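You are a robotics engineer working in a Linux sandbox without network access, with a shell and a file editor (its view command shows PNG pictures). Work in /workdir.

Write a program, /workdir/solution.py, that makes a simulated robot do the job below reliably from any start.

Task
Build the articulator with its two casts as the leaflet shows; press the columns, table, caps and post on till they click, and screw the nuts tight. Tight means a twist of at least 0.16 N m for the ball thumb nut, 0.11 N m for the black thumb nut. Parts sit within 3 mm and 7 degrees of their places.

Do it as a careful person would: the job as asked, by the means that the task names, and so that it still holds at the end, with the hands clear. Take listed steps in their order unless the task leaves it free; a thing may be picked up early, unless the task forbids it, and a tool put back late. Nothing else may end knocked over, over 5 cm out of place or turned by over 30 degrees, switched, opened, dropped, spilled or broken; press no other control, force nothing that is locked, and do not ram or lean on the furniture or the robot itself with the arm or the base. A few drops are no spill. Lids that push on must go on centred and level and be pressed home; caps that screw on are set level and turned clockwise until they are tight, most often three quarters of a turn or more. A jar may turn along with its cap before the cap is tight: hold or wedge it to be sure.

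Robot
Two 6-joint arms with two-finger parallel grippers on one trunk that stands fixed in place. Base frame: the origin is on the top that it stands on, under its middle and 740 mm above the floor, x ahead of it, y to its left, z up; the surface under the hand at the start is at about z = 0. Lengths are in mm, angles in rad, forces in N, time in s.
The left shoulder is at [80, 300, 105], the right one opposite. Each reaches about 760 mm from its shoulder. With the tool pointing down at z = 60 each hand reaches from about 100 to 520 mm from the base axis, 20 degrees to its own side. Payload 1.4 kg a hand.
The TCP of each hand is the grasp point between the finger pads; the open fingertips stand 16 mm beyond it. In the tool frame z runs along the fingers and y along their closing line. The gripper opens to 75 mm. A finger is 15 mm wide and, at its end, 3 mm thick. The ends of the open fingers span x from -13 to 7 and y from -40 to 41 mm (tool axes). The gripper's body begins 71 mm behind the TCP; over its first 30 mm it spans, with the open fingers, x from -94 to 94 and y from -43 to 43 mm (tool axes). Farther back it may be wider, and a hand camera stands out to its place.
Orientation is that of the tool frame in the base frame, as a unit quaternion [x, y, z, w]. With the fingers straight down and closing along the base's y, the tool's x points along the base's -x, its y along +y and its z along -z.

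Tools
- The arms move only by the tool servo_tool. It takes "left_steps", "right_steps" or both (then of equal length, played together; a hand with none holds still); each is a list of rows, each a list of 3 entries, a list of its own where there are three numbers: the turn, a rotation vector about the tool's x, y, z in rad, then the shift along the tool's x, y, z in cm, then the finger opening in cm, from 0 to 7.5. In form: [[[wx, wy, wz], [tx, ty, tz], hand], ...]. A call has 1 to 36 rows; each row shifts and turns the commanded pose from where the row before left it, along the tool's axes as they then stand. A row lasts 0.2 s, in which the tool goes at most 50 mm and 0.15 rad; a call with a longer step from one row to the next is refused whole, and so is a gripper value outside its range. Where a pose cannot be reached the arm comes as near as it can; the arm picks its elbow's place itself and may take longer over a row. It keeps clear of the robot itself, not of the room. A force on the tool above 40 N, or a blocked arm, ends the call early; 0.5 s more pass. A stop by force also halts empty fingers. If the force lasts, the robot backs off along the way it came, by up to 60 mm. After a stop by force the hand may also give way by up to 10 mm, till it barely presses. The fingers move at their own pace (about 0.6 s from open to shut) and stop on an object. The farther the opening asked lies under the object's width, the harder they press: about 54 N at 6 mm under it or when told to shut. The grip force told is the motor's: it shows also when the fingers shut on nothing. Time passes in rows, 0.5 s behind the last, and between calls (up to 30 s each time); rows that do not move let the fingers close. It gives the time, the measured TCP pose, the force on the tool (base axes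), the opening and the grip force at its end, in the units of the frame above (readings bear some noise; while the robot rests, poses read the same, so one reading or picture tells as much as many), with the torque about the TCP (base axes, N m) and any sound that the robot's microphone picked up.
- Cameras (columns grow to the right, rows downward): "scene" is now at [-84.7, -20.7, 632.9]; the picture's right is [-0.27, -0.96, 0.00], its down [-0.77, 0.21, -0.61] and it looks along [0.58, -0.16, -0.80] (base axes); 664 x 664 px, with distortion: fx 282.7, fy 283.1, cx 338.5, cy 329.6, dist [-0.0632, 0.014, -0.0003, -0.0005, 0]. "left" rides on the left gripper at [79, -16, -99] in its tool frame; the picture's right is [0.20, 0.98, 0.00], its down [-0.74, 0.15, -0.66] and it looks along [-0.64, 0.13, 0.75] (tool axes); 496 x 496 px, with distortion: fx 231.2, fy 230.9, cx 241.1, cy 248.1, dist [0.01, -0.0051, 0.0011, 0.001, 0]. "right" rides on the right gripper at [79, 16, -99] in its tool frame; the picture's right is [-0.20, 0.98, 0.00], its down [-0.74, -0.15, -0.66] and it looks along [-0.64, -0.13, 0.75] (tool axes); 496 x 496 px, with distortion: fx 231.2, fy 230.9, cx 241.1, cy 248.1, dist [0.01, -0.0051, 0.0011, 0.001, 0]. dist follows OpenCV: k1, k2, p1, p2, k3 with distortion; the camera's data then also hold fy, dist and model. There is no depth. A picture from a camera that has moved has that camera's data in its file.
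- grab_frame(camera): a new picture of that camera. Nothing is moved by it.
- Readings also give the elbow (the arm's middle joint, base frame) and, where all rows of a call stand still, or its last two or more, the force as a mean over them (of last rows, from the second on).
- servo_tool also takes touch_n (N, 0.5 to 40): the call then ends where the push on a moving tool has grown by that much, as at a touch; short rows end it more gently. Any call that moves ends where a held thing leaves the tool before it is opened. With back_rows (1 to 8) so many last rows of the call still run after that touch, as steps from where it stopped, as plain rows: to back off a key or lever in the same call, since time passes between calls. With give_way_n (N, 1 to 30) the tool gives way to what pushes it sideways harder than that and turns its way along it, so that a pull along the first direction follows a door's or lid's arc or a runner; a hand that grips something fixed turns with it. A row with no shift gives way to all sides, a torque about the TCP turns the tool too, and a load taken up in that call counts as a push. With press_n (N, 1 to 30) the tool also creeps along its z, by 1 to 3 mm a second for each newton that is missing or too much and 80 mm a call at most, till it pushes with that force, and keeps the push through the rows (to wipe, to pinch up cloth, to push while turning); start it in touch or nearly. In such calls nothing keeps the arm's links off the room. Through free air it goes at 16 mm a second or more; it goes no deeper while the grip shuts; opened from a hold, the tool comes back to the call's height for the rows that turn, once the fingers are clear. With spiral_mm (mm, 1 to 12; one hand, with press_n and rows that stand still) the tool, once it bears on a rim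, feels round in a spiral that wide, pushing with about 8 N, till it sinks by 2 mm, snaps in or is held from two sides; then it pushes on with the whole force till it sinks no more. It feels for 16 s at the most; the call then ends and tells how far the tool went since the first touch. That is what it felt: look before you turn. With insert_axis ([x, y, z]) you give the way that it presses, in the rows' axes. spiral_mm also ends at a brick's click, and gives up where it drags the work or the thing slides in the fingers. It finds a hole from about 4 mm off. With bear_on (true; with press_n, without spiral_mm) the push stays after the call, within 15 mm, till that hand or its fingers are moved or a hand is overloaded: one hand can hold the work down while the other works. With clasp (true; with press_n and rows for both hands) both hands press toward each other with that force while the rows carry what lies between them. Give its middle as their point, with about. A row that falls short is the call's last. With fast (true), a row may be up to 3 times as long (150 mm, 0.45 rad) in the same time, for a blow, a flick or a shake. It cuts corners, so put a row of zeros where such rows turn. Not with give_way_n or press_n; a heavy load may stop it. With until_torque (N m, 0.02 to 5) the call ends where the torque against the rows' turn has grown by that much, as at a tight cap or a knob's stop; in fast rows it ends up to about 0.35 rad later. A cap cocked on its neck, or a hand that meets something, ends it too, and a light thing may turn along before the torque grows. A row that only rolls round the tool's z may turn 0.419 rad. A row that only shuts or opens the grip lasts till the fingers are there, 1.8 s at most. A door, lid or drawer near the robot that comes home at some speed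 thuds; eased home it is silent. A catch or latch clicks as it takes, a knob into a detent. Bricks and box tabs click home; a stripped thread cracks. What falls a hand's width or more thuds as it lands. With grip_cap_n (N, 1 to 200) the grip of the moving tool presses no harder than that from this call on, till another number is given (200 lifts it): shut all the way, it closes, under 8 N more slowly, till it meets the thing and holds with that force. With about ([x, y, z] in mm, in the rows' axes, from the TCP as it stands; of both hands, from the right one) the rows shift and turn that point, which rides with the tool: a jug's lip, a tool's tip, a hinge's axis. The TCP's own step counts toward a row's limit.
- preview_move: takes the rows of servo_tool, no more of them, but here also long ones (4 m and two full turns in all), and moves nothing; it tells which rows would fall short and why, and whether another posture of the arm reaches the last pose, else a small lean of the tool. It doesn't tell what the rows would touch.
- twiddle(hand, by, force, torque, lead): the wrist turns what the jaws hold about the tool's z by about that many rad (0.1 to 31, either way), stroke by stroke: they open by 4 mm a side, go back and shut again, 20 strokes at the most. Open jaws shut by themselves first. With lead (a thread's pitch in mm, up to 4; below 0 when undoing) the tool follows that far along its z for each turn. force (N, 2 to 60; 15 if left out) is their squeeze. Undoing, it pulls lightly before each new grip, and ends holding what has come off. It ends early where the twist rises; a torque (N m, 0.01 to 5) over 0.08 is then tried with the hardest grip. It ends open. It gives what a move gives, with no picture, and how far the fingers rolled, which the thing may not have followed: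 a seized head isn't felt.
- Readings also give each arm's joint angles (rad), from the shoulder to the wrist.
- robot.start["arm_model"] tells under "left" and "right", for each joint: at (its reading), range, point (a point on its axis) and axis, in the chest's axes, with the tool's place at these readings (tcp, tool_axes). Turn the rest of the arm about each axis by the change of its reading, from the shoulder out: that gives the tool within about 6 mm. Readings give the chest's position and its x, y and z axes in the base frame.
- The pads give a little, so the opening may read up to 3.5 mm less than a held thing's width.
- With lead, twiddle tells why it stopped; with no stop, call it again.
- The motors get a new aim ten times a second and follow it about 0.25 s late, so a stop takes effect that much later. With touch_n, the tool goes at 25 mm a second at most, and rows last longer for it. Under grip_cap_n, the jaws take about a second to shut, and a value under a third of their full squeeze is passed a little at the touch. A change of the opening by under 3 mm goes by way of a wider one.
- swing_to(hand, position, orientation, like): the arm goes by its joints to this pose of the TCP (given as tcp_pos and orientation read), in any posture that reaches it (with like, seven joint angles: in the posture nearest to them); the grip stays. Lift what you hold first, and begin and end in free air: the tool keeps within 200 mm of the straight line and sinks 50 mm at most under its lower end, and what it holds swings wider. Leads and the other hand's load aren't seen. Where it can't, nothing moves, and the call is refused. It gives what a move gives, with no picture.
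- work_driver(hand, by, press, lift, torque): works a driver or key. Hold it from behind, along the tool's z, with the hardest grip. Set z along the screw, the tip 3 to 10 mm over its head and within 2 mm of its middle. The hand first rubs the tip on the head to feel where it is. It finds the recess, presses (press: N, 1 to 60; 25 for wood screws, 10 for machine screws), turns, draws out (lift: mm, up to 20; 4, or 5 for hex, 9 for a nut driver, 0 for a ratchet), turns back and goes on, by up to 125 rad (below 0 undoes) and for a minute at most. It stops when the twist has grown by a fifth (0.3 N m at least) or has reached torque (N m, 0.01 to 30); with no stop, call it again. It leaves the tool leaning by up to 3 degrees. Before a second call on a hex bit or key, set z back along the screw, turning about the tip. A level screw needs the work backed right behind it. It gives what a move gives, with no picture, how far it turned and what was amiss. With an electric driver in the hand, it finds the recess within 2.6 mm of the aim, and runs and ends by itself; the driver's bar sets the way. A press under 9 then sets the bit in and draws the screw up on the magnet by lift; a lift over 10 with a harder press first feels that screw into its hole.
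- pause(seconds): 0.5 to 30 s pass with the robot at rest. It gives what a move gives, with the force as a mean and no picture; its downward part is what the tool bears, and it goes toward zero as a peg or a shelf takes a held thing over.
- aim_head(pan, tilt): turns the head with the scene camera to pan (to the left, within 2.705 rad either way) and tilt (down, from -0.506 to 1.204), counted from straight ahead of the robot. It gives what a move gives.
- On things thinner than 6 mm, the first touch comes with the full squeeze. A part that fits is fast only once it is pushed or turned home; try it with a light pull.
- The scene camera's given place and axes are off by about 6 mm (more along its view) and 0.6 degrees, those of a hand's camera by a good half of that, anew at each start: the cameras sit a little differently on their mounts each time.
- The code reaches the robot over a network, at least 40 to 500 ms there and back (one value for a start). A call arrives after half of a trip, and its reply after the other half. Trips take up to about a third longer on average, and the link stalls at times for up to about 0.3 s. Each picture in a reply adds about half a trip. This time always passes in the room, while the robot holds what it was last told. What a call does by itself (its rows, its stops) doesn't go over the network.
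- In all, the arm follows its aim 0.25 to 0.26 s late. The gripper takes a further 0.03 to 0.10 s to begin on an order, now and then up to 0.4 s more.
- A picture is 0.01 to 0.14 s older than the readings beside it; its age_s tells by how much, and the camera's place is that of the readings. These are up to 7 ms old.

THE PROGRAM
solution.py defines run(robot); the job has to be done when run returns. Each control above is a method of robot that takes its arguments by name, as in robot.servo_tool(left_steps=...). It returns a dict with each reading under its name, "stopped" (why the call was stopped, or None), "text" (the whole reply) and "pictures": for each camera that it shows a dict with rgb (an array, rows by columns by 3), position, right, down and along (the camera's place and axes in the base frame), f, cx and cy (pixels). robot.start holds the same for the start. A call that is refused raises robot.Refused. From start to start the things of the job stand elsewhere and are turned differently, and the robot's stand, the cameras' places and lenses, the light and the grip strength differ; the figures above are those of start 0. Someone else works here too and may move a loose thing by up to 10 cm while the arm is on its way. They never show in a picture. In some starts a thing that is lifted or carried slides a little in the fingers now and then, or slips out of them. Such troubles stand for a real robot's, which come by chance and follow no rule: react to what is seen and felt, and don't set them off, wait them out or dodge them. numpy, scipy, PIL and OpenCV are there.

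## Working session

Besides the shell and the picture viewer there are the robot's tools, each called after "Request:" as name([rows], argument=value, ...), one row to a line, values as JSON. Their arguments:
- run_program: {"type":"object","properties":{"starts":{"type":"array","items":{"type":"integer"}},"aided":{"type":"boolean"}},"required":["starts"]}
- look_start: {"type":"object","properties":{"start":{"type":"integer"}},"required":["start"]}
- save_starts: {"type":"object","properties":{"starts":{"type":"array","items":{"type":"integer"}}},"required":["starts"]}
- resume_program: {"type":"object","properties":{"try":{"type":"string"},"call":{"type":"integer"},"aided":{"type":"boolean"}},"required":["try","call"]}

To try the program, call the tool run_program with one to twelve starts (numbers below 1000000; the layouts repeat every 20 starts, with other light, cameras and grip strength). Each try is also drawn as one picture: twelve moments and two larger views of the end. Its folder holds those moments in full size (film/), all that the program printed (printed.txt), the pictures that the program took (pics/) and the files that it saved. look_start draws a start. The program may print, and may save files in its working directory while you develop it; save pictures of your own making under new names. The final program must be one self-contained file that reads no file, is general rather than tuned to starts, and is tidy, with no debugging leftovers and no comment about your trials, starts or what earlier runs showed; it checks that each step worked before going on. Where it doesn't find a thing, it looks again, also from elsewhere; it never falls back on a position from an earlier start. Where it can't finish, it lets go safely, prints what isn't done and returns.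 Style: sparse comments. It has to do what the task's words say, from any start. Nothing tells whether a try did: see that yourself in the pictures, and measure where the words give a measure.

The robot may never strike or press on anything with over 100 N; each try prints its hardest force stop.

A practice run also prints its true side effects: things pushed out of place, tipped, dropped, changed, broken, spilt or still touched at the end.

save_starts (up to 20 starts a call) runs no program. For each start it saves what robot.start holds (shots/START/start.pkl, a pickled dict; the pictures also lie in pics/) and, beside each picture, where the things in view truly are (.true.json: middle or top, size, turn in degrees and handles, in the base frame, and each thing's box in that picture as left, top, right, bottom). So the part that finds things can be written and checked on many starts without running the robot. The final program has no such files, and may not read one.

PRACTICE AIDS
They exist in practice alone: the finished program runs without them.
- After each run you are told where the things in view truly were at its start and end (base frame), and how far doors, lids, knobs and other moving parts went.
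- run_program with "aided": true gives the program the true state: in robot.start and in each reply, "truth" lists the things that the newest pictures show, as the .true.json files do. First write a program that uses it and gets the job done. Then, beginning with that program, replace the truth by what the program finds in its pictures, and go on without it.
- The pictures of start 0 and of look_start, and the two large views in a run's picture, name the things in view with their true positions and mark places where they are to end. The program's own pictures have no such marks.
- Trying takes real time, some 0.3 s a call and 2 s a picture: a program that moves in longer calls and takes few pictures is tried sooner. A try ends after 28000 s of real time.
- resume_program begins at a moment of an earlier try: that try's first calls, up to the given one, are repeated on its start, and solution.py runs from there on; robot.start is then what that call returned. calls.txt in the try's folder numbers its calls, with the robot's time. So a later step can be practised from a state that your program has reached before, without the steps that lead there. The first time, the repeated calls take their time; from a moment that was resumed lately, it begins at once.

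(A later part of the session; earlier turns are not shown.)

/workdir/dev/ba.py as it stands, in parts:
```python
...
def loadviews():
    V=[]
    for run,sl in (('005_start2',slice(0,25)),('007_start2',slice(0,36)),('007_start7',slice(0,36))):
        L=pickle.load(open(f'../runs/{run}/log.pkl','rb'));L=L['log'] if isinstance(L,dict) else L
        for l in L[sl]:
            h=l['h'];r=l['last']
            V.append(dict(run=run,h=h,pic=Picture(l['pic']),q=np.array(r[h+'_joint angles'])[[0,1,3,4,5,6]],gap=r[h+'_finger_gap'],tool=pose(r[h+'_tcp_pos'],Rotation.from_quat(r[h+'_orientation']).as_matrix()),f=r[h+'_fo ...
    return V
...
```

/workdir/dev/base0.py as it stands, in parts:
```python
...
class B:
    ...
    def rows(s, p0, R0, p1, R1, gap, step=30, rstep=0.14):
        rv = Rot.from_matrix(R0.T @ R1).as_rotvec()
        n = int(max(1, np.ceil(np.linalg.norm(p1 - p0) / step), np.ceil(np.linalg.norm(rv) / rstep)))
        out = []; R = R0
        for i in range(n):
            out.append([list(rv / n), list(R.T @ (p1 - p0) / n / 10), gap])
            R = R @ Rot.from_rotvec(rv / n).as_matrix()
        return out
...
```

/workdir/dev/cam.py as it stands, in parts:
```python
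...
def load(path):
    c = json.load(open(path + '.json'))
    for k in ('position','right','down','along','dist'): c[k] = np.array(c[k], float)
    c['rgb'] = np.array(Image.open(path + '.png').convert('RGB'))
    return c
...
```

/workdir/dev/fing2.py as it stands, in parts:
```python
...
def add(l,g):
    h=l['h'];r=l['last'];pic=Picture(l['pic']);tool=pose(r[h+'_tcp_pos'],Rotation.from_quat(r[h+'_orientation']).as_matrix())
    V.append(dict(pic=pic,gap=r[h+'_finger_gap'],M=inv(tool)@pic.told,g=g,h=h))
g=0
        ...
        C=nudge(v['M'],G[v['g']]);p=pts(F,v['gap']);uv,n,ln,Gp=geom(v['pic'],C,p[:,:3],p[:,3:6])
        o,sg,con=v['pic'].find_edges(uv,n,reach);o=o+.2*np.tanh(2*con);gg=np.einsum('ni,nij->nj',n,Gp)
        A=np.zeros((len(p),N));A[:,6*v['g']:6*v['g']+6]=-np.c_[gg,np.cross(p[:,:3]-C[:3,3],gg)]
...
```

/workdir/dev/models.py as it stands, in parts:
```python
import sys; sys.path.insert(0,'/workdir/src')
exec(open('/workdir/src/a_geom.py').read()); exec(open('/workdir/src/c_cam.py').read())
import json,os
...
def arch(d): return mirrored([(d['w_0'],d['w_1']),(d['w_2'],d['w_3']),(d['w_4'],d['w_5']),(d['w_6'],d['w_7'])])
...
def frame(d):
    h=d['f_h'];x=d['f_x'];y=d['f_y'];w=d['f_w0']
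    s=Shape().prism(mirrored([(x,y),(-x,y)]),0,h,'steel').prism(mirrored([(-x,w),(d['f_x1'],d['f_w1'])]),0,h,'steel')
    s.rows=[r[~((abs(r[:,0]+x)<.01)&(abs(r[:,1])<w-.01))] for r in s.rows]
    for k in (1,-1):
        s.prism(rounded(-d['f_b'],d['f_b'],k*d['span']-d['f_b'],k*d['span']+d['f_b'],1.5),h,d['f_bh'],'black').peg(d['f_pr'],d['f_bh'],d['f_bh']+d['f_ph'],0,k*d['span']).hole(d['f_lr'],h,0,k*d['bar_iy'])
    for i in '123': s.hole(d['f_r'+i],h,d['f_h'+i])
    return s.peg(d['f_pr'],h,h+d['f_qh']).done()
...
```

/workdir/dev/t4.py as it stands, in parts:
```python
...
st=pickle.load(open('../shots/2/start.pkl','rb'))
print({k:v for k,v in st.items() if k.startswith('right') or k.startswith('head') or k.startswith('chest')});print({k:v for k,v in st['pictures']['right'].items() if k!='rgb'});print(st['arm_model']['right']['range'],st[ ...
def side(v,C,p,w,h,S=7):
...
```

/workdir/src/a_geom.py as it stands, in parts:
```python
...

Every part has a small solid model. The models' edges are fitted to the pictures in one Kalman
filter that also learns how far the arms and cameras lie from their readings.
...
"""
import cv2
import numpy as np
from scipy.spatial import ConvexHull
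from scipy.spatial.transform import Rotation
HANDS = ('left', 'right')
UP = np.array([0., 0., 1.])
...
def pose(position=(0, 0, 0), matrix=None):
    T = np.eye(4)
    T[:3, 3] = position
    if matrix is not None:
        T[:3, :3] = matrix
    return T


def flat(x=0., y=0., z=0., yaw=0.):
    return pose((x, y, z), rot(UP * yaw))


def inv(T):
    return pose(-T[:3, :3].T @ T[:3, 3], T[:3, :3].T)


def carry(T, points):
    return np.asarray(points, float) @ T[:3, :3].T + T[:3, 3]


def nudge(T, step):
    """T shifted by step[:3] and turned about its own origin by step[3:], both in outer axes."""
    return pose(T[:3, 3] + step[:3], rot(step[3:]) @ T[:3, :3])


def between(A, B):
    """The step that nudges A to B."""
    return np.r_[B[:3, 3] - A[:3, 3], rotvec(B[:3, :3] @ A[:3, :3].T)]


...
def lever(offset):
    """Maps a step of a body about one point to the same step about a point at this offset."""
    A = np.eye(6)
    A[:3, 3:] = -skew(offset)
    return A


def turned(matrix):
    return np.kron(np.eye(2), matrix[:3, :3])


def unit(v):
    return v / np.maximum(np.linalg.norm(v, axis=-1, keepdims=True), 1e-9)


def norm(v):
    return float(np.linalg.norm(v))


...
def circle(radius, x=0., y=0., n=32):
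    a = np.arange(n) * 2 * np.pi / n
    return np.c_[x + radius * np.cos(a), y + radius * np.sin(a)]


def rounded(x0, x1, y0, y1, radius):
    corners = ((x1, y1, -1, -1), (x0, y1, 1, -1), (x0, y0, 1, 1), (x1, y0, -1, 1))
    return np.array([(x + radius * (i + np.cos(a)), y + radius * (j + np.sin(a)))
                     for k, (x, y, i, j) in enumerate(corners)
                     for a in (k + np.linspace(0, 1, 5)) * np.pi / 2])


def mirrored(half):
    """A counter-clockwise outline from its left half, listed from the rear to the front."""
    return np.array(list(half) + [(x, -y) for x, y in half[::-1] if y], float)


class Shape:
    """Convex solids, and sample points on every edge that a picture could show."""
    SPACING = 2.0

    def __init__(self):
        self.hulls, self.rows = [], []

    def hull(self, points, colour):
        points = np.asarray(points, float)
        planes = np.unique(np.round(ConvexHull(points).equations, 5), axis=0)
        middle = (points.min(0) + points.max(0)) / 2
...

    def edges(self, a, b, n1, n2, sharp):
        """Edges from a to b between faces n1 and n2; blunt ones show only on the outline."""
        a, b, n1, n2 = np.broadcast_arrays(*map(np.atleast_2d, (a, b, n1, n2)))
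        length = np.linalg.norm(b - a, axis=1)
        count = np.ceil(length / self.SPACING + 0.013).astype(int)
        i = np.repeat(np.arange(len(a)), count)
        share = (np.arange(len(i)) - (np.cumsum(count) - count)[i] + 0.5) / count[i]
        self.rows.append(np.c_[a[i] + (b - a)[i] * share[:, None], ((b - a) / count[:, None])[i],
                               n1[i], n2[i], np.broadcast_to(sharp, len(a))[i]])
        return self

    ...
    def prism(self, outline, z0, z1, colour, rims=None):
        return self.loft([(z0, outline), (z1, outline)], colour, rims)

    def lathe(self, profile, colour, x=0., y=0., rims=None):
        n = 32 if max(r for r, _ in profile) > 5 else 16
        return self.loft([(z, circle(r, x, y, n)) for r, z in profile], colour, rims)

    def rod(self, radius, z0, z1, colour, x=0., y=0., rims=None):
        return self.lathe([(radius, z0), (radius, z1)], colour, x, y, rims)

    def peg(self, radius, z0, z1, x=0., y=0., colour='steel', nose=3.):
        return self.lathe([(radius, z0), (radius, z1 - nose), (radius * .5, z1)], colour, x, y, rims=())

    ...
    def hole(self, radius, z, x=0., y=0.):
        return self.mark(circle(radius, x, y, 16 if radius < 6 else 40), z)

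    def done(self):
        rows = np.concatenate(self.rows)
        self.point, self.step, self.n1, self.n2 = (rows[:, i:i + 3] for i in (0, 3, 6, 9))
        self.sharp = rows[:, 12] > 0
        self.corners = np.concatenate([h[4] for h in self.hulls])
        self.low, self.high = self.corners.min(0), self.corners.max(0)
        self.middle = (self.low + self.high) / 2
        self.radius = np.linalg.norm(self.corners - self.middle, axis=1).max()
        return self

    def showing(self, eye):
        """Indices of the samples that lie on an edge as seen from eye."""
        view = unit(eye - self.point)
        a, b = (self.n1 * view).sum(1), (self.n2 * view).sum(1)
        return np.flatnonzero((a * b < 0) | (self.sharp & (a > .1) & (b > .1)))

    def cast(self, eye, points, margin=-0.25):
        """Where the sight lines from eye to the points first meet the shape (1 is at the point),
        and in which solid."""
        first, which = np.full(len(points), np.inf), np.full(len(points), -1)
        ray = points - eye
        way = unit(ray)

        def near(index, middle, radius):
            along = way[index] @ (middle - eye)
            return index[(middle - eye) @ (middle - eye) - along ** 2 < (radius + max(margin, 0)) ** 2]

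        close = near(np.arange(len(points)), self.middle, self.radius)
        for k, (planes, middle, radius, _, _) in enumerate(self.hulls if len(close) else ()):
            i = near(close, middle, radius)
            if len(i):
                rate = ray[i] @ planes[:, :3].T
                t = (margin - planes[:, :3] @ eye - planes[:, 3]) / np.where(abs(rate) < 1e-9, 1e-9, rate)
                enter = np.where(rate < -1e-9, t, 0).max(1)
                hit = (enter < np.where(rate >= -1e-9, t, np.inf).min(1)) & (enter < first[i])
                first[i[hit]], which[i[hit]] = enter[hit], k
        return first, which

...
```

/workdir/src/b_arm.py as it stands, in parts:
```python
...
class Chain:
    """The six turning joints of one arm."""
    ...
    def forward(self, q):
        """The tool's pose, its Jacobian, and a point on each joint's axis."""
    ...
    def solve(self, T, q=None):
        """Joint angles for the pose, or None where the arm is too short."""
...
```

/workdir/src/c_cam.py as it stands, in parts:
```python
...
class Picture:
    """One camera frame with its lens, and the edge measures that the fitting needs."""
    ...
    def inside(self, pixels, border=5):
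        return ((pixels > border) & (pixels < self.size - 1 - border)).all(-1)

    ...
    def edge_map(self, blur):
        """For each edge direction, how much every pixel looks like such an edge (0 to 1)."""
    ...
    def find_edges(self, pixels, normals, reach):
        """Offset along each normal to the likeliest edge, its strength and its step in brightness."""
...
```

View /workdir/pics/a.png

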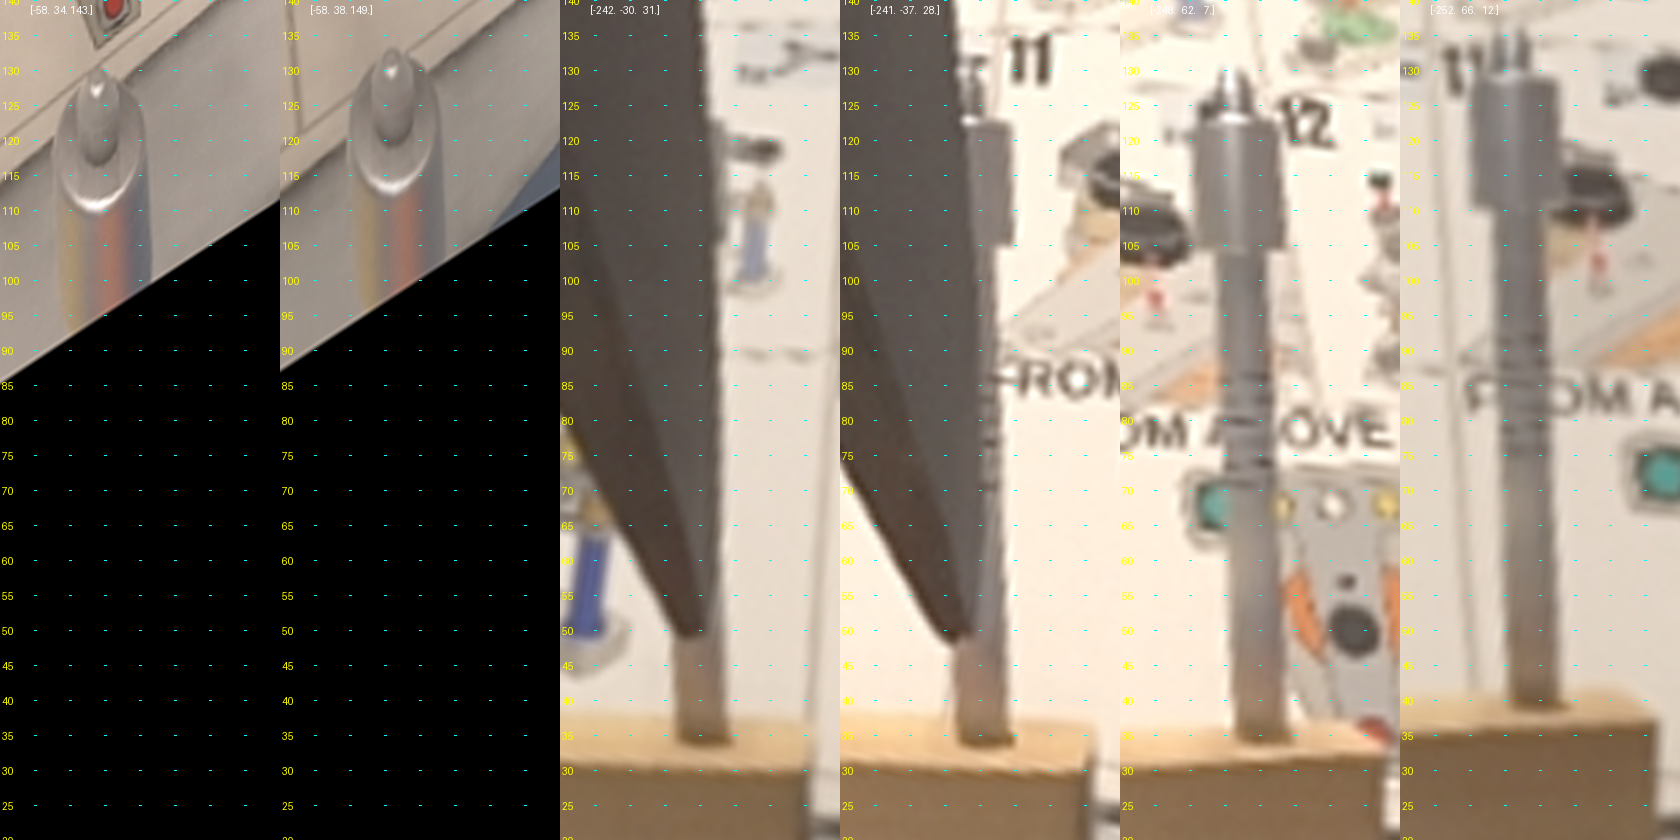

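```bash
cd /workdir/src; python3 - <<'E'
s=open('a_geom.py').read()
s=s.replace('''import cv2
import numpy as np
''','''from collections import namedtuple
from functools import cached_property, lru_cache
from itertools import product

import cv2
import numpy as np
''')
s=s.replace('''class Shape:
''','''def box(x0, x1, y0, y1, z0, z1):
    return np.array(list(product((x0, x1), (y0, y1), (z0, z1))), float)


def thinned(points, cell):
    return np.unique(np.floor(points / cell), axis=0, return_index=True)[1]


Solid = namedtuple('Solid', 'planes middle radius colour hull')


class Shape:
''')
a=s.index('    SPACING = 2.0');b=s.index('    def edges(')
s=s[:a]+'''
    def __init__(self, spacing=2.):
        self.spacing, self.solids, self.rows = spacing, [], [np.empty((0, 13))]

    def hull(self, points, colour=None):
        hull = ConvexHull(points)
        middle = (hull.min_bound + hull.max_bound) / 2
        self.solids.append(Solid(np.unique(np.round(hull.equations, 5), axis=0), middle,
                                 np.linalg.norm(hull.points - middle, axis=1).max(), colour, hull))
        return self

'''+s[b:]
s=s.replace('self.SPACING + 0.013','self.spacing').replace("np.concatenate([h[4] for h in self.hulls])","np.concatenate([s.hull.points for s in self.solids])").replace('self.hulls','self.solids')
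s=s.replace('''    def showing(self, eye):''','''    @cached_property
    def skin(self):
        """Points all over the surface, their normals and the solids that they lie on."""
        found, chance = [], np.random.default_rng(0)
        for k, solid in enumerate(self.solids):
            a, b, c = solid.hull.points[solid.hull.simplices].transpose(1, 0, 2)
            area = np.linalg.norm(np.cross(b - a, c - a), axis=1) / 2
            i = chance.choice(len(area), int(area.sum() / self.spacing ** 2) + 8, p=area / area.sum())
            u, v, w = chance.dirichlet(np.ones(3), len(i)).T[..., None]
            found.append(np.c_[u * a[i] + v * b[i] + w * c[i], solid.hull.equations[i, :3], np.full(len(i), k)])
        found = np.concatenate(found)
        found = found[thinned(found[:, :3], 2 * self.spacing)]
        return found[:, :3], found[:, 3:6], found[:, 6].astype(int)

    @cached_property
    def cloud(self):
        points = np.r_[self.corners, self.point, self.skin[0]]
        return points[thinned(points, 2 * self.spacing)]

    def showing(self, eye):''')
open('a_geom.py','w').write(s)
E
cat > d_parts.py <<'E'


# ---------------------------------------------------------------- the kit and the hands

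PLATE = mirrored([(27.5, 22), (18, 32), (-8, 28), (-23.5, 15), (-27.5, 0)])
ARCH = mirrored([(21.8, 24.4), (-7.5, 13.2), (-11.6, 10.4), (-14.6, 6.2), (-16.1, 2.)])
SIDES = (1, -1)


def ridge(shape, half_width, z0, z1, colour, rims):
    """Adds a band that follows the dental arch."""
    way = unit(np.diff(ARCH, axis=0))
    normal = np.c_[way[:, 1], -way[:, 0]]
    mitre = (normal[1:] + normal[:-1]) / (1 + (normal[1:] * normal[:-1]).sum(1))[:, None]
    out = np.r_[normal[:1], mitre, normal[-1:]] * half_width
    line = {(side, z): np.c_[ARCH + side * out, np.full(len(ARCH), z)] for side in SIDES for z in (z0, z1)}
    for i in range(len(way)):
        shape.hull(np.concatenate([points[i:i + 2] for points in line.values()]), colour)
    for (side, z), points in line.items() if rims else ():
        shape.edges(points[:-1], points[1:], side * np.c_[normal, np.zeros(len(way))], UP * np.sign(z - (z0 + z1) / 2), True)
    return shape


def base_shape():
    shape = Shape().prism(rounded(-21.5, 21.5, -75, 75, 9), 0, 17.8, 'white')
    shape.prism(mirrored([(-21.5, 45.6), (-80, 35.4), (-135.2, 19.5)]), 0, 17.8, 'white')
    for side, colour in zip(SIDES, ('red', 'blue')):
        shape.rod(14.5, 17.5, 17.9, colour, 0, 55 * side, rims=()).hole(14.5, 17.9, 0, 55 * side)
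        shape.peg(4, 17.8, 31.1, 0, 55 * side)
    return shape.peg(3.5, 17.8, 25.8, -42).peg(2.6, 17.8, 25.8, -76).peg(2.8, 17.8, 26, -118)


def column_shape(colour):
    return Shape().rod(9.4, 0, 66.7, colour).peg(3, 66.7, 86)


def bar_shape():
    shape = Shape().prism(rounded(-11, 11, -68, 68, 6), 0, 10, 'steel')
    for y in (-55, -28, 28, 55):
        shape.hole(3.6, 10, 0, y)
    return shape


def ball_nut_shape():
    ball = [(5 * np.cos(a), 27.5 + 5 * np.sin(a)) for a in np.linspace(-1.1, 1.45, 9)]
    return Shape().rod(11.6, 0, 12.7, 'brass').lathe([(6.2, 12.7), (2.1, 22.2)], 'steel', rims=()).lathe(ball, 'steel', rims=())


def green_shape():
    shape = Shape().prism(PLATE, 0, 8.7, 'green').hole(4.2, 8.7, 18).hole(3.2, 8.7, -16)
    return shape.peg(3.1, 8.7, 15.8, 8, 16, 'green').peg(3.1, 8.7, 15.8, 8, -16, 'green')


def lower_shape():
    shape = Shape().prism(PLATE, 0, 14.4, 'white').prism(PLATE, 14.4, 27.3, 'sand', rims=(1,))
    return ridge(shape, 4.5, 27.3, 40, 'sand', False)


def upper_shape():
    shape = Shape().prism(PLATE, 12.7, 25.1, 'sky').prism(PLATE, 25.1, 39.6, 'white', rims=(1,))
    shape.peg(3.1, 39.6, 47, 8, 16, 'white').peg(3.1, 39.6, 47, 8, -16, 'white')
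    return ridge(shape, 4.5, 0, 12.7, 'sky', False)


def orange_shape():
    shape = Shape().prism(PLATE, 0, 8.7, 'orange').hole(3.5, 8.7, 8, 16).hole(3.5, 8.7, 8, -16)
    return shape.peg(3, 8.7, 16.7, 19).peg(2.5, 8.7, 27, -6, nose=1)


def frame_shape():
    shape = Shape().prism(mirrored([(13, 68), (-13, 68)]), 0, 10, 'steel')
    shape.prism(mirrored([(-13, 22), (-130.2, 12)]), 0, 10, 'steel')
    shape.rows = [rows[(abs(rows[:, 0] + 13) > .01) | (abs(rows[:, 1]) > 21.99)] for rows in shape.rows]
    for side in SIDES:
        shape.prism(rounded(-12.5, 12.5, 55 * side - 12.5, 55 * side + 12.5, 1.5), 10, 16.5, 'black')
        shape.peg(3, 16.5, 24.5, 0, 55 * side).hole(3.1, 10, 0, 28 * side)
    return shape.peg(3, 10, 18).hole(4, 10, -41).hole(4, 10, -66).hole(4.6, 10, -118)


def lock_pin_shape():
    return Shape().rod(7, 41.6, 57, 'yellow').lathe([(1.2, 0), (2.4, 3), (2.4, 41.6)], 'steel', rims=())


def incisal_pin_shape():
    shape = Shape().lathe([(1.5, 0), (3.9, 6), (3.9, 104.5)], 'steel', rims=())
    return shape.rod(6.9, 104.5, 122.3, 'steel').peg(3, 122.3, 130)


def knob_shape(radius, height, colour):
    return Shape().rod(radius, 0, height, colour)


BOARD = Shape(5).prism(rounded(-143, 143, -345, 345, 10), -8, 0, 'board').done()
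RACK = Shape().prism(rounded(-12, 12, -55.4, 55.4, 3), 0, 34.4, 'wood').done()

FINGER = ((16.3, -4.7, 2.6), (2.9, -17, 4.9), (-11.6, -27, 7.4), (-49.4, -54, 23.3), (-60, -64, 26))


@lru_cache(None)
def hand_shape(hand, gap):
    """The gripper with its camera in the tool frame; the edges are the fingers' outlines."""
    shape, eye = Shape(), np.array([79., -16. if hand == 'left' else 16., -99.])
    for side in SIDES:
        slices = [box(back, 6.2, side * gap / 2, side * (gap / 2 + thick), z, z) for z, back, thick in FINGER]
        for near, far in zip(slices, slices[1:]):
            shape.hull(np.r_[near, far])
        outline = np.array([(-26, 0, -10.1), (-17, 0, 2.9), (-4.7, 0, 16.3), (5, 0, 16.3), (6, 2.6, 16.3),
                            (6.35, 7.4, -11.65), (6.2, 23.3, -49.4)]) * (1, side, 1) + (0, side * gap / 2, 0)
        i = np.array([0, 1, 3, 4, 5])
        shape.edges(outline[i], outline[i + 1], unit(eye), unit(eye), True)
    shape.hull(box(-88, 7, -gap / 2 - 26, gap / 2 + 26, -72, -59)).hull(box(-94, 8, -43, 43, -101, -59))
    shape.hull(box(-80, -6, -37, 37, -215, -101))
    shape.sight = len(shape.solids)
    shape.hull(np.r_[box(-17, 17, -18, 18, -22, 14) + eye, box(-6, -6, -12, 12, -150, -110)])
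    return shape.done()
E
cat > e_world.py <<'E'


# ---------------------------------------------------------------- the filter

def spread(shift, lift, tip, twist):
    """Standard deviations of a pose step: sideways, up, tipping and about the upright."""
    return np.array([shift, shift, lift, tip, tip, twist], float)


class Node:
    """A pose in the frame of a parent, with six error states from index on."""

    def __init__(self, name, index, shape=None):
        self.name, self.shape, self.states = name, shape, slice(index, index + 6)
        self.parent, self.local, self.known = None, np.eye(4), False
        self.match, self.tint = None, None


class World:
    """Where the things, hands and cameras truly are, with one covariance over all of it."""
    PLAY = np.array([.0035, .004, .005, .005, .0045, .0035])

    def __init__(self, start, shapes):
        names = list(shapes) + ['scene'] + [h + ' camera' for h in HANDS]
        self.nodes = {name: Node(name, 6 * i, shapes.get(name)) for i, name in enumerate(names)}
        self.errors = {hand: slice(6 * len(names) + 18 * i, 6 * len(names) + 18 * i + 18) for i, hand in enumerate(HANDS)}
        self.size = 6 * len(names) + 36
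        self.cover = np.zeros((self.size, self.size))
        self.chains = {hand: Chain(start['arm_model'][hand], np.array(start['chest position'])) for hand in HANDS}
        self.joint_errors = {hand: np.zeros((3, 6)) for hand in HANDS}
        self.q, self.read, self.gap, self.fingers_seen = {}, {}, {}, dict.fromkeys(HANDS, 0)
        self.sense(start)
        for hand in HANDS:
            self.joint_errors[hand][1, 2] = .005
            sigma = np.r_[.012, .03, .05, .04, .03, .035, 0, .001, .002, .004, .004, 0, self.PLAY]
            self.cover[self.errors[hand], self.errors[hand]] = np.diag(sigma ** 2)
            mount = inv(self.read[hand]) @ Picture(start['pictures'][hand]).told
            self.put(hand + ' camera', hand, mount, (3.2, 2.2, 3.4, .005, .005, .005))

    def sense(self, reply):
        """Takes in the readings. What the joints err beyond offset and sag fades as they travel."""
        for hand in HANDS:
            self.read[hand] = pose(reply[hand + '_tcp_pos'], Rotation.from_quat(reply[hand + '_orientation']).as_matrix())
            q = np.array(reply[hand + '_joint angles'])[Chain.JOINTS]
            exact = self.chains[hand].solve(self.read[hand], q)
            q = exact if exact is not None and abs(exact - q).max() < .03 else q
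            travel = abs(q - self.q.get(hand, q))
            keep = np.exp(-travel / .4 - travel.max() / .6 - .05 * (travel.max() > .002))
            play = np.arange(self.errors[hand].stop - 6, self.errors[hand].stop)
            self.joint_errors[hand][2] *= keep
            self.cover[play] *= keep[:, None]
            self.cover[:, play] *= keep
            self.cover[play, play] += self.PLAY ** 2 * (1 - keep ** 2)
            self.q[hand], self.gap[hand] = q, reply[hand + '_finger_gap']

    def slack(self, hand, q):
        """How far the joints truly stand from the readings q."""
        offset, sag, play = self.joint_errors[hand]
        return offset + sag * self.chains[hand].weight(q) + play * np.exp(-abs(q - self.q[hand]).max() / .4)

    def at(self, name):
        return self.locate(name)[0]

    def locate(self, name):
        """The pose in the base frame and its Jacobian over the states."""
        J = np.zeros((6, self.size))
        if name is None:
            return np.eye(4), J
        if name in HANDS:
            q, chain = self.q[name], self.chains[name]
            T, Jq, _ = chain.forward(q + self.slack(name, q))
            J[:, self.errors[name]] = np.c_[Jq, Jq * chain.weight(q), Jq]
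            return T, J
        node = self.nodes[name]
        parent, J = self.locate(node.parent)
        T = parent @ node.local
        J = lever(T[:3, 3] - parent[:3, 3]) @ J
        J[:, node.states] = turned(parent)
        return T, J

    def relative(self, name, parent):
        (T, J), (P, Jp) = self.locate(name), self.locate(parent)
        return inv(P) @ T, turned(P).T @ (J - lever(T[:3, 3] - P[:3, 3]) @ Jp)

    def doubt(self, name, parent):
        J = self.relative(name, parent)[1]
        return np.sqrt(np.maximum(((J @ self.cover) * J).sum(1), 0))

    def put(self, name, parent, local, sigma):
        node = self.nodes[name]
        node.parent, node.local, node.known = parent, local, True
        self.cover[node.states] = self.cover[:, node.states] = 0
        self.loosen(name, sigma)

    def loosen(self, name, sigma, about=(0, 0, 0)):
        node = self.nodes[name]
        A = lever(-node.local[:3, :3] @ np.asarray(about, float))
        self.cover[node.states, node.states] += A @ np.diag(np.square(sigma)) @ A.T

    def attach(self, name, parent):
        node = self.nodes[name]
        node.local, J = self.relative(name, parent)
        node.parent = parent
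        self.cover[node.states] = J @ self.cover
        self.cover[:, node.states] = self.cover @ J.T

    def expect(self, name, parent, local, sigma):
        """Takes in that name lies about there in the parent's frame."""
        now, J = self.relative(name, parent)
        gain = self.cover @ J.T @ np.linalg.inv(J @ self.cover @ J.T + np.diag(np.square(sigma)))
        self.apply(gain @ between(now, local))
        self.cover = self.cover - gain @ J @ self.cover

    def apply(self, step):
        for node in self.nodes.values():
            node.local = nudge(node.local, step[node.states])
        for hand in HANDS:
            self.joint_errors[hand] = self.joint_errors[hand] + step[self.errors[hand]].reshape(3, 6)

    def save(self):
        return [(n.parent, n.local, n.known) for n in self.nodes.values()], dict(self.joint_errors), self.cover.copy()

    def restore(self, saved):
        for node, state in zip(self.nodes.values(), saved[0]):
            node.parent, node.local, node.known = state
        self.joint_errors, self.cover = dict(saved[1]), saved[2].copy()

    def things(self):
        return [name for name, node in self.nodes.items() if node.shape and node.known]

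    def shape(self, name):
        return hand_shape(name, round(self.gap[name])) if name in HANDS else self.nodes[name].shape

    def limbs(self, hand, q=None):
        """The arm's links as one shape in the base frame."""
        q = self.q[hand] if q is None else q
        joints = self.chains[hand].forward(q + self.slack(hand, q))[2]
        shape, ball = Shape(8), unit(np.r_[box(-1, 1, -1, 1, -1, 1), np.eye(3), -np.eye(3)])
        for a, b, radius in ((joints[0] - 60 * UP, joints[1], 62), (joints[1], joints[2], 58), (joints[2], joints[3], 58), (joints[3], joints[5], 52)):
            shape.hull(np.r_[a + radius * ball, b + radius * ball])
        return shape.done()


Edges = namedtuple('Edges', 'pixel normal length move outward')


class View:
    """Fits the things' edges to one picture and so corrects the world."""

    def __init__(self, world, camera, data):
        self.world, self.picture, self.hand = world, Picture(data), camera if camera in HANDS else None
        self.camera = camera + ' camera' if self.hand else camera
        if not world.nodes[self.camera].known:
            world.put(camera, None, self.picture.told, (5, 5, 6, .008, .008, .008))
        self.arms = [(world.limbs(h), np.eye(4), 8) for h in HANDS if h != camera]

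    def blockers(self, without=None):
        world = self.world
        found = [(world.shape(n), world.at(n), -.25) for n in world.things() if n not in ('board', without)]
        return found + self.arms + [(world.shape(h), world.at(h), 1.2 if h == self.hand else 8) for h in HANDS if h != without]

    def clear(self, points, blockers, C):
        """Which of the points the camera sees."""
        local = carry(inv(C), points)
        seen = (local[:, 2] > 25) & (np.hypot(local[:, 0], local[:, 1]) < 1.75 * local[:, 2])
        seen &= self.picture.inside(self.picture.project(local))
        for shape, T, margin in blockers:
            i, back = np.flatnonzero(seen), inv(T)
            if len(i):
                seen[i] = shape.cast(carry(back, C[:3, 3]), carry(back, points[i]), margin)[0] > 1
        return seen

    def visible(self, names):
        """The edge samples of each thing that should show."""
        world, C, found = self.world, self.world.at(self.camera), []
        for name in names:
            T, shape = world.at(name), world.shape(name)
            i = shape.showing(carry(inv(T), C[:3, 3]))
            found.append((i, carry(T, shape.point[i])))
        blockers = self.blockers(self.hand if self.hand in names else None)
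        seen = self.clear(np.concatenate([points for _, points in found]), blockers, C)
        seen = np.split(seen, np.cumsum([len(i) for i, _ in found]))
        return {name: i[s] for name, (i, _), s in zip(names, found, seen)}

    def edges(self, shape, T, index):
        """The samples in the picture, and how they move there with a step of T (camera axes)."""
        points, project = carry(T, shape.point[index]), self.picture.project
        pixel = project(points)
        slope = np.stack([(project(points + .1 * e) - pixel) * 10 for e in np.eye(3)], 2)
        along = np.einsum('nij,nj->ni', slope, shape.step[index] @ T[:3, :3].T)
        move = np.concatenate([slope, np.cross((points - T[:3, 3])[:, None], slope)], 2)
        outward = np.einsum('nij,nj->ni', slope, unit(shape.n1[index] + shape.n2[index]) @ T[:3, :3].T)
        normal = unit(along[:, ::-1] * (1, -1))
        return Edges(pixel, normal, np.minimum(np.linalg.norm(along, axis=1), 4), move, (outward * normal).sum(1))

    def edge_score(self, pixels, normals, weights, blur):
        bins = np.round(np.arctan2(normals[..., 1], normals[..., 0]) / np.pi * Picture.BINS).astype(int) % Picture.BINS
        u, v = np.clip(np.rint(pixels), 0, self.picture.size - 1).astype(int).transpose(2, 0, 1)
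        return self.picture.edge_map(blur)[bins, v, u] @ weights / weights.sum()

    def search(self, shown, cover):
        """A coarse search along the directions in which the things' place in the picture is least sure.
        Returns the step of the states, what stays of their covariance, and the error to be expected."""
        world, parts = self.world, []
        for name, index in shown.items():
            T, J = world.relative(name, self.camera)
            parts.append((self.edges(world.shape(name), T, index), J))
        values, vectors = np.linalg.eigh(cover)
        root = vectors * np.sqrt(np.maximum(values, 0))
        pixel, normal, length = (np.concatenate([e[k] for e, _ in parts]) for k in range(3))
        move = np.concatenate([e.move @ (J @ root) for e, J in parts])
        i = np.random.default_rng(0).permutation(len(pixel))[:350]
        pixel, normal, length, move = pixel[i], normal[i], length[i], move[i]
        across = np.einsum('ni,nik->nk', normal, move) * np.sqrt(length / length.sum())[:, None]
        _, sizes, ways = np.linalg.svd(across, full_matrices=False)
        sizes, ways = sizes[:5], ways[:5]
        if sizes[0] < 1:
            return np.zeros(world.size), cover, sizes[0]
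        for blur in (1.5, 3, 6):
            counts = np.floor(2.8 * sizes / blur + .3).astype(int)
            if np.prod(2 * counts + 1) < 15000:
                break
        counts = np.minimum(counts, (14, 14, 6, 1, 1))
        grid = np.array(list(product(*[np.arange(-c, c + 1) * blur / s for c, s in zip(counts, sizes)])))
        grid = grid[(grid ** 2).sum(1) < 14]
        shifts = (grid @ (move @ ways.T).reshape(-1, len(ways)).T).reshape(len(grid), -1, 2)
        best = grid[(self.edge_score(pixel + shifts, normal, length, blur) - .003 * (grid ** 2).sum(1)).argmax()]
        taken = root @ (ways * np.sqrt(1 - np.minimum(.7 * blur / sizes, 1) ** 2)[:, None]).T
        return root @ (best @ ways), cover - taken @ taken.T, blur * .7

    def measure(self, name, index, reach):
        """What a thing's edges tell of its pose in the camera's frame: information and pull."""
        T, J = self.world.relative(name, self.camera)
        edges = self.edges(self.world.shape(name), T, index)
        offset, strength, contrast = self.picture.find_edges(edges.pixel, edges.normal, reach)
        offset = offset + .2 * np.tanh(2 * contrast)
        A = np.c_[np.einsum('ni,nij->nj', edges.normal, edges.move), np.tanh(2 * contrast), edges.outward]
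        weight = edges.length * 1.2 * strength ** 2 / (strength ** 2 + 100) / (1 + (offset / (reach / 3.5)) ** 2) ** 2
        H, pull = A.T @ (A * weight[:, None]), A.T @ (weight * offset)
        share = H[:6, 6:] @ np.linalg.inv(H[6:, 6:] + np.diag([1 / .15 ** 2, 1 / .12 ** 2]))
        H, pull = H[:6, :6] - share @ H[6:, :6], pull[:6] - share @ pull[6:]
        blur = np.linalg.inv(np.eye(6) + H * np.square([.08, .08, .12, .0015, .0015, .001]))
        match = edges.length @ ((abs(offset) < 1) & (strength > 3)) / edges.length.sum()
        return J, blur @ H, blur @ pull, match, edges.length.sum()

    def fit(self, names):
        """Updates the world with these things' edges. Returns for each the share of them that matched."""
        world, total, rough = self.world, np.zeros(self.world.size), self.world.cover
        for _ in range(3):
            shown = {n: i for n, i in self.visible(names).items() if len(i) >= 12}
            if not shown:
                return {}
            step, rough, error = self.search(shown, rough)
            world.apply(step)
            total += step
            if error < 1.2:
                break
        for k, reach in enumerate((4, 3, 2.5, 2, 2)):
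            if k == 2 or (k == 0 and step.any()):
                shown = {n: i for n, i in self.visible(names).items() if len(i) >= 12}
                if not shown:
                    return {}
            found = {name: self.measure(name, index, reach) for name, index in shown.items()}
            J = np.concatenate([f[0] for f in found.values()])
            HJ = np.concatenate([f[1] @ f[0] for f in found.values()])
            pull = np.concatenate([f[2] for f in found.values()])
            reachable = world.cover @ J.T
            gain = np.linalg.solve((np.eye(len(J)) + HJ @ reachable).T, reachable.T).T
            step = gain @ (pull + HJ @ total) - total
            world.apply(step)
            total += step
        cover = world.cover - gain @ HJ @ world.cover
        world.cover = (cover + cover.T) / 2
        return {name: f[3:] for name, f in found.items()}
E
python3 - <<'E'
s=open('/workdir/src/a_geom.py').read()
s=s.replace('''hit = (enter < np.where(rate >= -1e-9, t, np.inf).min(1)) & (enter < first[i])''','''hit = (enter > 0) & (enter < np.where(rate >= -1e-9, t, np.inf).min(1)) & (enter < first[i])''')
open('/workdir/src/a_geom.py','w').write(s)
s=open('/workdir/src/d_parts.py').read()
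s=s.replace("    shape.sight = len(shape.solids)\n","")
open('/workdir/src/d_parts.py','w').write(s)
E
cd ../dev; cat > lib.py <<'E'
import sys,glob,pickle,time,os,json
from PIL import Image,ImageDraw
for _f in sorted(glob.glob('/workdir/src/[a-z]_*.py')): exec(compile(open(_f).read(),_f,'exec'))
np.set_printoptions(precision=2,suppress=True,linewidth=170)
def tile(ims,cols,out='/workdir/pics/a.png'):
    w=max(i.width for i in ims);h=max(i.height for i in ims)
    W=Image.new('RGB',(w*cols,h*((len(ims)+cols-1)//cols)))
    for k,i in enumerate(ims): W.paste(i,(k%cols*w,k//cols*h))
    W.save(out)
def overlay(view,S=2,names=None,gamma=.75,text=''):
    w=view.world;im=cv2.resize((255*(view.picture.rgb/255.)**gamma).astype(np.uint8),None,fx=S,fy=S,interpolation=cv2.INTER_CUBIC)
    for group in ([w.things()]+([[view.hand]] if view.hand else []) if names is None else [names] if names else []):
        for n,i in view.visible(group).items():
            if len(i):
                e=view.edges(w.shape(n),w.relative(n,view.camera)[0],i)
                for p in (e.pixel+.5)*S-.5: cv2.circle(im,(int(round(p[0])),int(round(p[1]))),0,(0,255,255),-1)
    im=Image.fromarray(im);im=im.rotate(180) if view.hand else im
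    if text: ImageDraw.Draw(im).text((5,im.height-14),text,fill=(255,255,0))
    return im
TRUE={'base':(310,-85),'red column':(420,155),'blue column':(420,220),'cross bar':(230,55),'first ball nut':(360,155),'second ball nut':(360,220),'incisal table':(300,155),'black nut':(405,-50),
 'first teal cap':(240,160),'second teal cap':(240,220),'red cap':(405,-110),'post':(300,220),'green plate':(225,-200),'lower cast':(230,-297),'upper cast':(230,-394),'wax bite':(327,60),'orange plate':(320,-240),'upper frame':(430,-360),
 'first lock pin':(415,-170),'second lock pin':(415,-210),'incisal pin':(415,-250),'rack':(415,-210)}
def loadlog(run):
    L=pickle.load(open(f'/workdir/runs/{run}/log.pkl','rb'));return L['log'] if isinstance(L,dict) else L
def loadstart(s): return pickle.load(open(f'/workdir/shots/{s}/start.pkl','rb'))
if 'SHAPES' not in globals():
    SHAPES={'board':BOARD,'rack':RACK,**{k:v.done() for k,v in {'base':base_shape(),'red column':column_shape('red'),'blue column':column_shape('blue'),'cross bar':bar_shape(),'first ball nut':ball_nut_shape(),'second ball nut':ball_nut_shape(),
 'incisal table':knob_shape(15.9,12,'black'),'black nut':knob_shape(14.6,14,'black'),'first teal cap':knob_shape(11,12,'teal'),'second teal cap':knob_shape(11,12,'teal'),'red cap':knob_shape(8.7,14,'red'),'post':knob_shape(7.5,33.2,'white'),
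 'green plate':green_shape(),'lower cast':lower_shape(),'upper cast':upper_shape(),'wax bite':ridge(Shape(),8,0,11,'pink',True),'orange plate':orange_shape(),'upper frame':frame_shape(),'first lock pin':lock_pin_shape(),'second lock pin':lock_pin_shape(),'incisal pin':incisal_pin_shape()}.items()}}
def trueworld(st,sig=.3):
    w=World(st,SHAPES);w.put('board',None,flat(303,-85,8),spread(3,.05,.0003,.01))
    for n,(x,y) in TRUE.items():
        w.put(n,None,flat(x,y,8),spread(sig,.05,.04 if 'pin' in n else .001,.003));w.attach(n,'board')
    return w
E
cat > t5.py <<'E'
from lib import *
OUT=[];ims=[]
for run,s,n in (('005_start2',2,25),('007_start2',2,36),('007_start7',7,36)):
    st=loadstart(s);w=trueworld(st)
    for cam in ('scene',)+HANDS:
        v=View(w,cam,st['pictures'][cam])
        if v.hand: r=v.fit([cam]);print(cam,r,between(inv(w.read[cam])@v.picture.told,w.nodes[cam+' camera'].local))
        else: r=v.fit(w.things());ims.append(overlay(v,4).crop((650,1050,1850,1850)))
    for j,l in enumerate(loadlog(run)[:n]):
        t=time.time();w.sense(l['last']);v=View(w,l['h'],l['pic']);C0=w.at(v.camera);sd=w.doubt(v.camera,None)
        r=v.fit([n for n in w.things() if 'pin' not in n]);v.fit(['incisal pin']);e=between(C0,w.at(v.camera));tot=sum(b for a,b in r.values())
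        print(j,l['h'][0],int(tot),round(sum(a*b for a,b in r.values())/max(tot,1),2),e[:3].round(1),np.degrees(e[3:]).round(1),'sd',sd[:3].round(1),round(time.time()-t,2))
        OUT.append((w.at(v.camera),w.q[l['h']],{n:w.at(n) for n in w.things()}))
    print(np.degrees(w.joint_errors['left'][:2]),np.degrees(w.joint_errors['right'][:2]),w.at('board')[:3,3])
pickle.dump([o[0] for o in OUT],open('C2.pkl','wb'));tile(ims[1:2],1)
E
python3 t5.py | awk 'NR%2==0 || /\[\[/ || /^(left|right| )/'
```

```text
left {'left': (np.float64(1.0), np.float64(363.8610594056329))} [-3.41  3.6  -0.3   0.    0.   -0.01]
right {'right': (np.float64(0.9828245201542775), np.float64(361.25007036146667))} [ 1.47  0.    0.68  0.    0.   -0.  ]
1 r 3731 0.87 [ 0.2 -1.5 -0.4] [-0.2 -0.   0.1] sd [1.3 1.1 1.5] 0.86
3 r 3591 0.93 [ 0.3 -1.2 -1.3] [-0.3  0.1 -0. ] sd [1.1 0.9 1.2] 0.88
5 r 3134 0.87 [-0.1  0.2  1.4] [-0.1 -0.1  0.1] sd [1.3 1.3 1.5] 1.04
7 r 3522 0.85 [-0.6  1.4  0.8] [-0.1  0.   0.2] sd [1.7 1.2 2. ] 0.82
9 r 3251 0.87 [ 1.3  1.1 -1.2] [ 0.2 -0.1 -0.2] sd [1.3 0.8 1.1] 0.66
11 r 2420 0.84 [ 0.5 -1.6 -0.8] [ 0.   0.1 -0.3] sd [1.2 1.  1.1] 0.7
13 r 3429 0.49 [0.7 1.3 0.9] [ 0.7 -0.3  0.3] sd [1.2 0.7 1. ] 0.75
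15 r 2620 0.88 [ 0.2  0.1 -2.4] [ 0.4 -0.3 -0.2] sd [1.3 0.7 1.1] 1.31
17 r 2323 0.43 [2.1 0.4 0.6] [ 0.5 -0.6 -0.1] sd [1.2 0.8 1.1] 0.91
19 r 2191 0.71 [ 0.8  2.8 -3.2] [ 0.6 -0.4 -0.2] sd [1.4 0.7 1.4] 0.81
21 r 2515 0.5 [1.1 1.6 0.9] [ 0.5 -0.4 -0.1] sd [1.2 0.9 1.2] 0.79
23 r 1758 0.91 [1.9 3.5 2. ] [ 0.3 -0.8  0.1] sd [1.  1.1 1.5] 0.43
[[-0.   -0.   -0.   -0.    0.    0.  ]
 [ 0.   -0.    0.29 -0.    0.   -0.  ]] [[-0.12  1.81 -3.21  2.2   1.89  0.52]
 [-0.   -0.04  0.28  0.04 -0.02  0.  ]] [298.8  -81.46   8.01]
left {'left': (np.float64(1.0), np.float64(363.8610594056329))} [-3.41  3.6  -0.3   0.    0.   -0.01]
right {'right': (np.float64(0.9828245201542775), np.float64(361.25007036146667))} [ 1.47  0.    0.68  0.    0.   -0.  ]
1 r 473 0.66 [ 1.3  1.3 -0.3] [-0.1 -0.3 -0.1] sd [1.9 1.8 2.2] 0.69
3 r 3228 0.66 [ 0.5 -3.6 -5.7] [-0.5  0.2 -0.4] sd [1.7 1.8 2.3] 0.79
5 r 3676 0.65 [-0.7  0.1 -3.2] [0.1 0.3 0. ] sd [1.3 1.1 1.7] 0.92
7 r 2299 0.73 [ 0.8  3.2 -0.8] [0.8 0.3 0. ] sd [1.3 1.1 1.4] 0.69
9 r 930 0.24 [ 0.9 -1.1  0.1] [-0.1 -0.3 -0.3] sd [1.5 1.3 1.8] 0.31
11 r 165 0.79 [-1.9  0.4 -2.5] [-0.1  1.   0. ] sd [1.3 1.3 1.7] 0.39
13 r 3282 0.69 [ 1.2 -4.2 -0.5] [-0.4 -0.1 -0.1] sd [1.4 1.6 1.7] 0.78
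15 r 2370 0.85 [ 1.7 -1.5  1.8] [-0.7 -0.7 -0.2] sd [1.3 1.2 1.7] 0.77
17 l 776 0.61 [0.  0.  3.1] [-2.1 -2.6 -2.3] sd [10.4  6.6 13.7] 0.69
19 l 1954 0.34 [ 2.3  0.3 -0.2] [ 0.3 -0.4  0.5] sd [1.4 1.  1.4] 0.86
21 l 2207 0.38 [ 1.9 -0.9  0.8] [-0.3 -1.1  0.1] sd [1.3 0.8 1.1] 0.72
23 l 1999 0.35 [1.8 1.5 1.6] [ 0.3 -0.6  0.6] sd [1.6 1.  1.7] 0.72
25 l 1989 0.36 [ 0.8 -0.6 -0.6] [-0.  -0.1  0.3] sd [1.3 1.  1.5] 0.6
27 l 558 0.48 [-0.6 -2.9 -0.6] [-0.5  0.1 -0.5] sd [1.4 1.1 1.8] 0.41
29 l 2616 0.29 [ 0.9 -1.3 -0.7] [-0.3 -0.2 -0.1] sd [1.3 1.1 1.7] 0.86
31 l 2692 0.31 [-2.2 -0.7 -1.1] [ 0.2  0.2 -0.1] sd [1.6 1.2 2. ] 1.44
33 l 2114 0.42 [-0.8  1.5 -0.5] [0.2 0.8 0.3] sd [1.1 1.3 1.2] 0.8
35 l 3783 0.35 [-0.7 -0.7 -0.5] [-0.1  0.1 -0.1] sd [1.4 1.4 1.7] 2.45
[[-0.07 -1.96  0.61 -2.34 -1.   -0.39]
 [ 0.    0.04  0.27 -0.11 -0.03  0.  ]] [[-0.12  1.62 -4.05  2.78  1.6   0.36]
 [ 0.   -0.01  0.47 -0.42 -0.03  0.  ]] [298.92 -81.72   8.02]
left {'left': (np.float64(1.0), np.float64(355.78469183365803))} [-0.53  2.8  -3.02 -0.01 -0.01  0.  ]
right {'right': (np.float64(1.0), np.float64(363.5583424089334))} [ 0.37 -0.26  1.7  -0.01 -0.    0.  ]
0 r 1084 0.65 [ 5.  -2.4  6.5] [-1.5 -0.1  2.2] sd [12.7  9.5 14.8] 1.67
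2 r 2952 0.84 [ 3.2  0.1 -1.3] [-0.8 -0.4 -0.5] sd [2.1 1.7 2.7] 0.99
4 r 3668 0.77 [ 0.4 -1.4 -1.9] [-0.1  0.1  0. ] sd [1.1 1.2 1.5] 0.75
6 r 2785 0.9 [ 0.4  1.9 -3.4] [ 0.4 -0.1 -0. ] sd [1.4 0.8 1.4] 0.79
8 r 1645 0.84 [-0.4  3.   0.6] [ 0.4  0.3 -0.1] sd [1.7 1.2 1.6] 0.42
10 r 2230 0.86 [-1.3  1.3 -1.2] [ 0.2  0.1 -0.1] sd [1.3 0.8 1.2] 0.89
12 r 3583 0.88 [ 1.1 -1.1 -0.5] [-0.3 -0.1 -0.1] sd [1.3 1.2 1.5] 0.85
14 r 2791 0.82 [ 1.4 -1.8  1.8] [-0.7  0.1  0. ] sd [1.4 1.4 1.7] 1.04
16 r 2834 0.74 [ 2.  -1.2 -0.2] [-0.2 -0.5 -0.2] sd [1.3 1.2 1.6] 0.7
18 l 1174 0.71 [0.1 1.  0.1] [0.4 0.1 0.3] sd [1.3 1.1 1.4] 0.6
20 l 1922 0.86 [ 0.   0.6 -0. ] [0.1 0.  0.1] sd [1.3 0.9 1.2] 0.66
22 l 1869 0.91 [ 0.9  1.9 -1.1] [0.  0.2 0.1] sd [1.3 1.1 1.2] 1.06
24 l 1989 0.75 [ 0.7  0.3 -2.4] [-0.1  0.  -0. ] sd [1.5 1.3 1.8] 0.77
26 l 1352 0.8 [-0.6 -0.2 -0.2] [-0.   0.  -0.1] sd [1.2 0.9 1.3] 0.45
28 l 3078 0.81 [0.8 0.5 0.7] [ 0.2 -0.2  0.1] sd [1.2 1.1 1.5] 0.83
30 l 2408 0.89 [1.6 1.6 0.4] [0.4 0.3 0.1] sd [1.2 1.3 1.6] 0.79
32 l 2682 0.94 [-0.2  2.4 -0.7] [ 0.1 -0.3 -0.2] sd [1.3 1.1 1.4] 0.66
34 l 2716 0.83 [-0.4 -0.6  0.4] [ 0.  -0.2 -0.2] sd [1.1 1.1 1.5] 0.68
[[-0.53  1.29 -3.07  1.62 -0.1  -2.14]
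 [ 0.   -0.03  0.36 -0.26  0.08  0.  ]] [[-0.05  1.16 -3.95  2.41  0.76 -2.22]
 [ 0.   -0.    0.48 -0.48 -0.08  0.  ]] [297.97 -80.66   8.02]
```

```bash
cd /workdir/dev; cat > t6.py <<'E'
from lib import *
ims=[]
for run,s,n,show in (('005_start2',2,22,(13,17,21)),('007_start2',2,18,(3,16,17))):
    st=loadstart(s);w=trueworld(st)
    for cam in ('scene',)+HANDS:
        v=View(w,cam,st['pictures'][cam]);v.fit([cam] if v.hand else w.things())
    for j,l in enumerate(loadlog(run)[:n]):
        w.sense(l['last']);v=View(w,l['h'],l['pic']);r=v.fit([n for n in w.things() if 'pin' not in n])
        if j in show: ims.append(overlay(v,2).crop((0,330,992,992)));print(j,{k:round(float(a),2) for k,(a,b) in r.items()},l['pic']['age_s'])
tile(ims,2)
E
python3 t6.py
```

```text
13 {'board': 0.09, 'rack': 0.93, 'base': 0.84, 'red cap': 0.83, 'green plate': 0.27, 'lower cast': 0.59, 'upper cast': 0.34, 'orange plate': 0.57, 'upper frame': 0.52} 0.047
17 {'board': 0.04, 'rack': 0.93, 'green plate': 0.36, 'lower cast': 0.55, 'upper cast': 0.3, 'orange plate': 0.26, 'upper frame': 0.55} 0.046
21 {'board': 0.0, 'rack': 0.96, 'lower cast': 0.69, 'upper cast': 0.42, 'orange plate': 0.19, 'upper frame': 0.6} 0.046
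3 {'board': 0.09, 'rack': 0.99, 'base': 0.61, 'black nut': 0.49, 'red cap': 0.38, 'wax bite': 0.25, 'orange plate': 0.84, 'upper frame': 0.84} 0.048
16 {'board': 0.21, 'rack': 0.52, 'base': 0.56, 'cross bar': 0.99, 'first teal cap': 0.77, 'red cap': 0.49, 'post': 0.68, 'wax bite': 0.95} 0.024
17 {'board': 0.25, 'red column': 0.59, 'blue column': 0.86} 0.027
```

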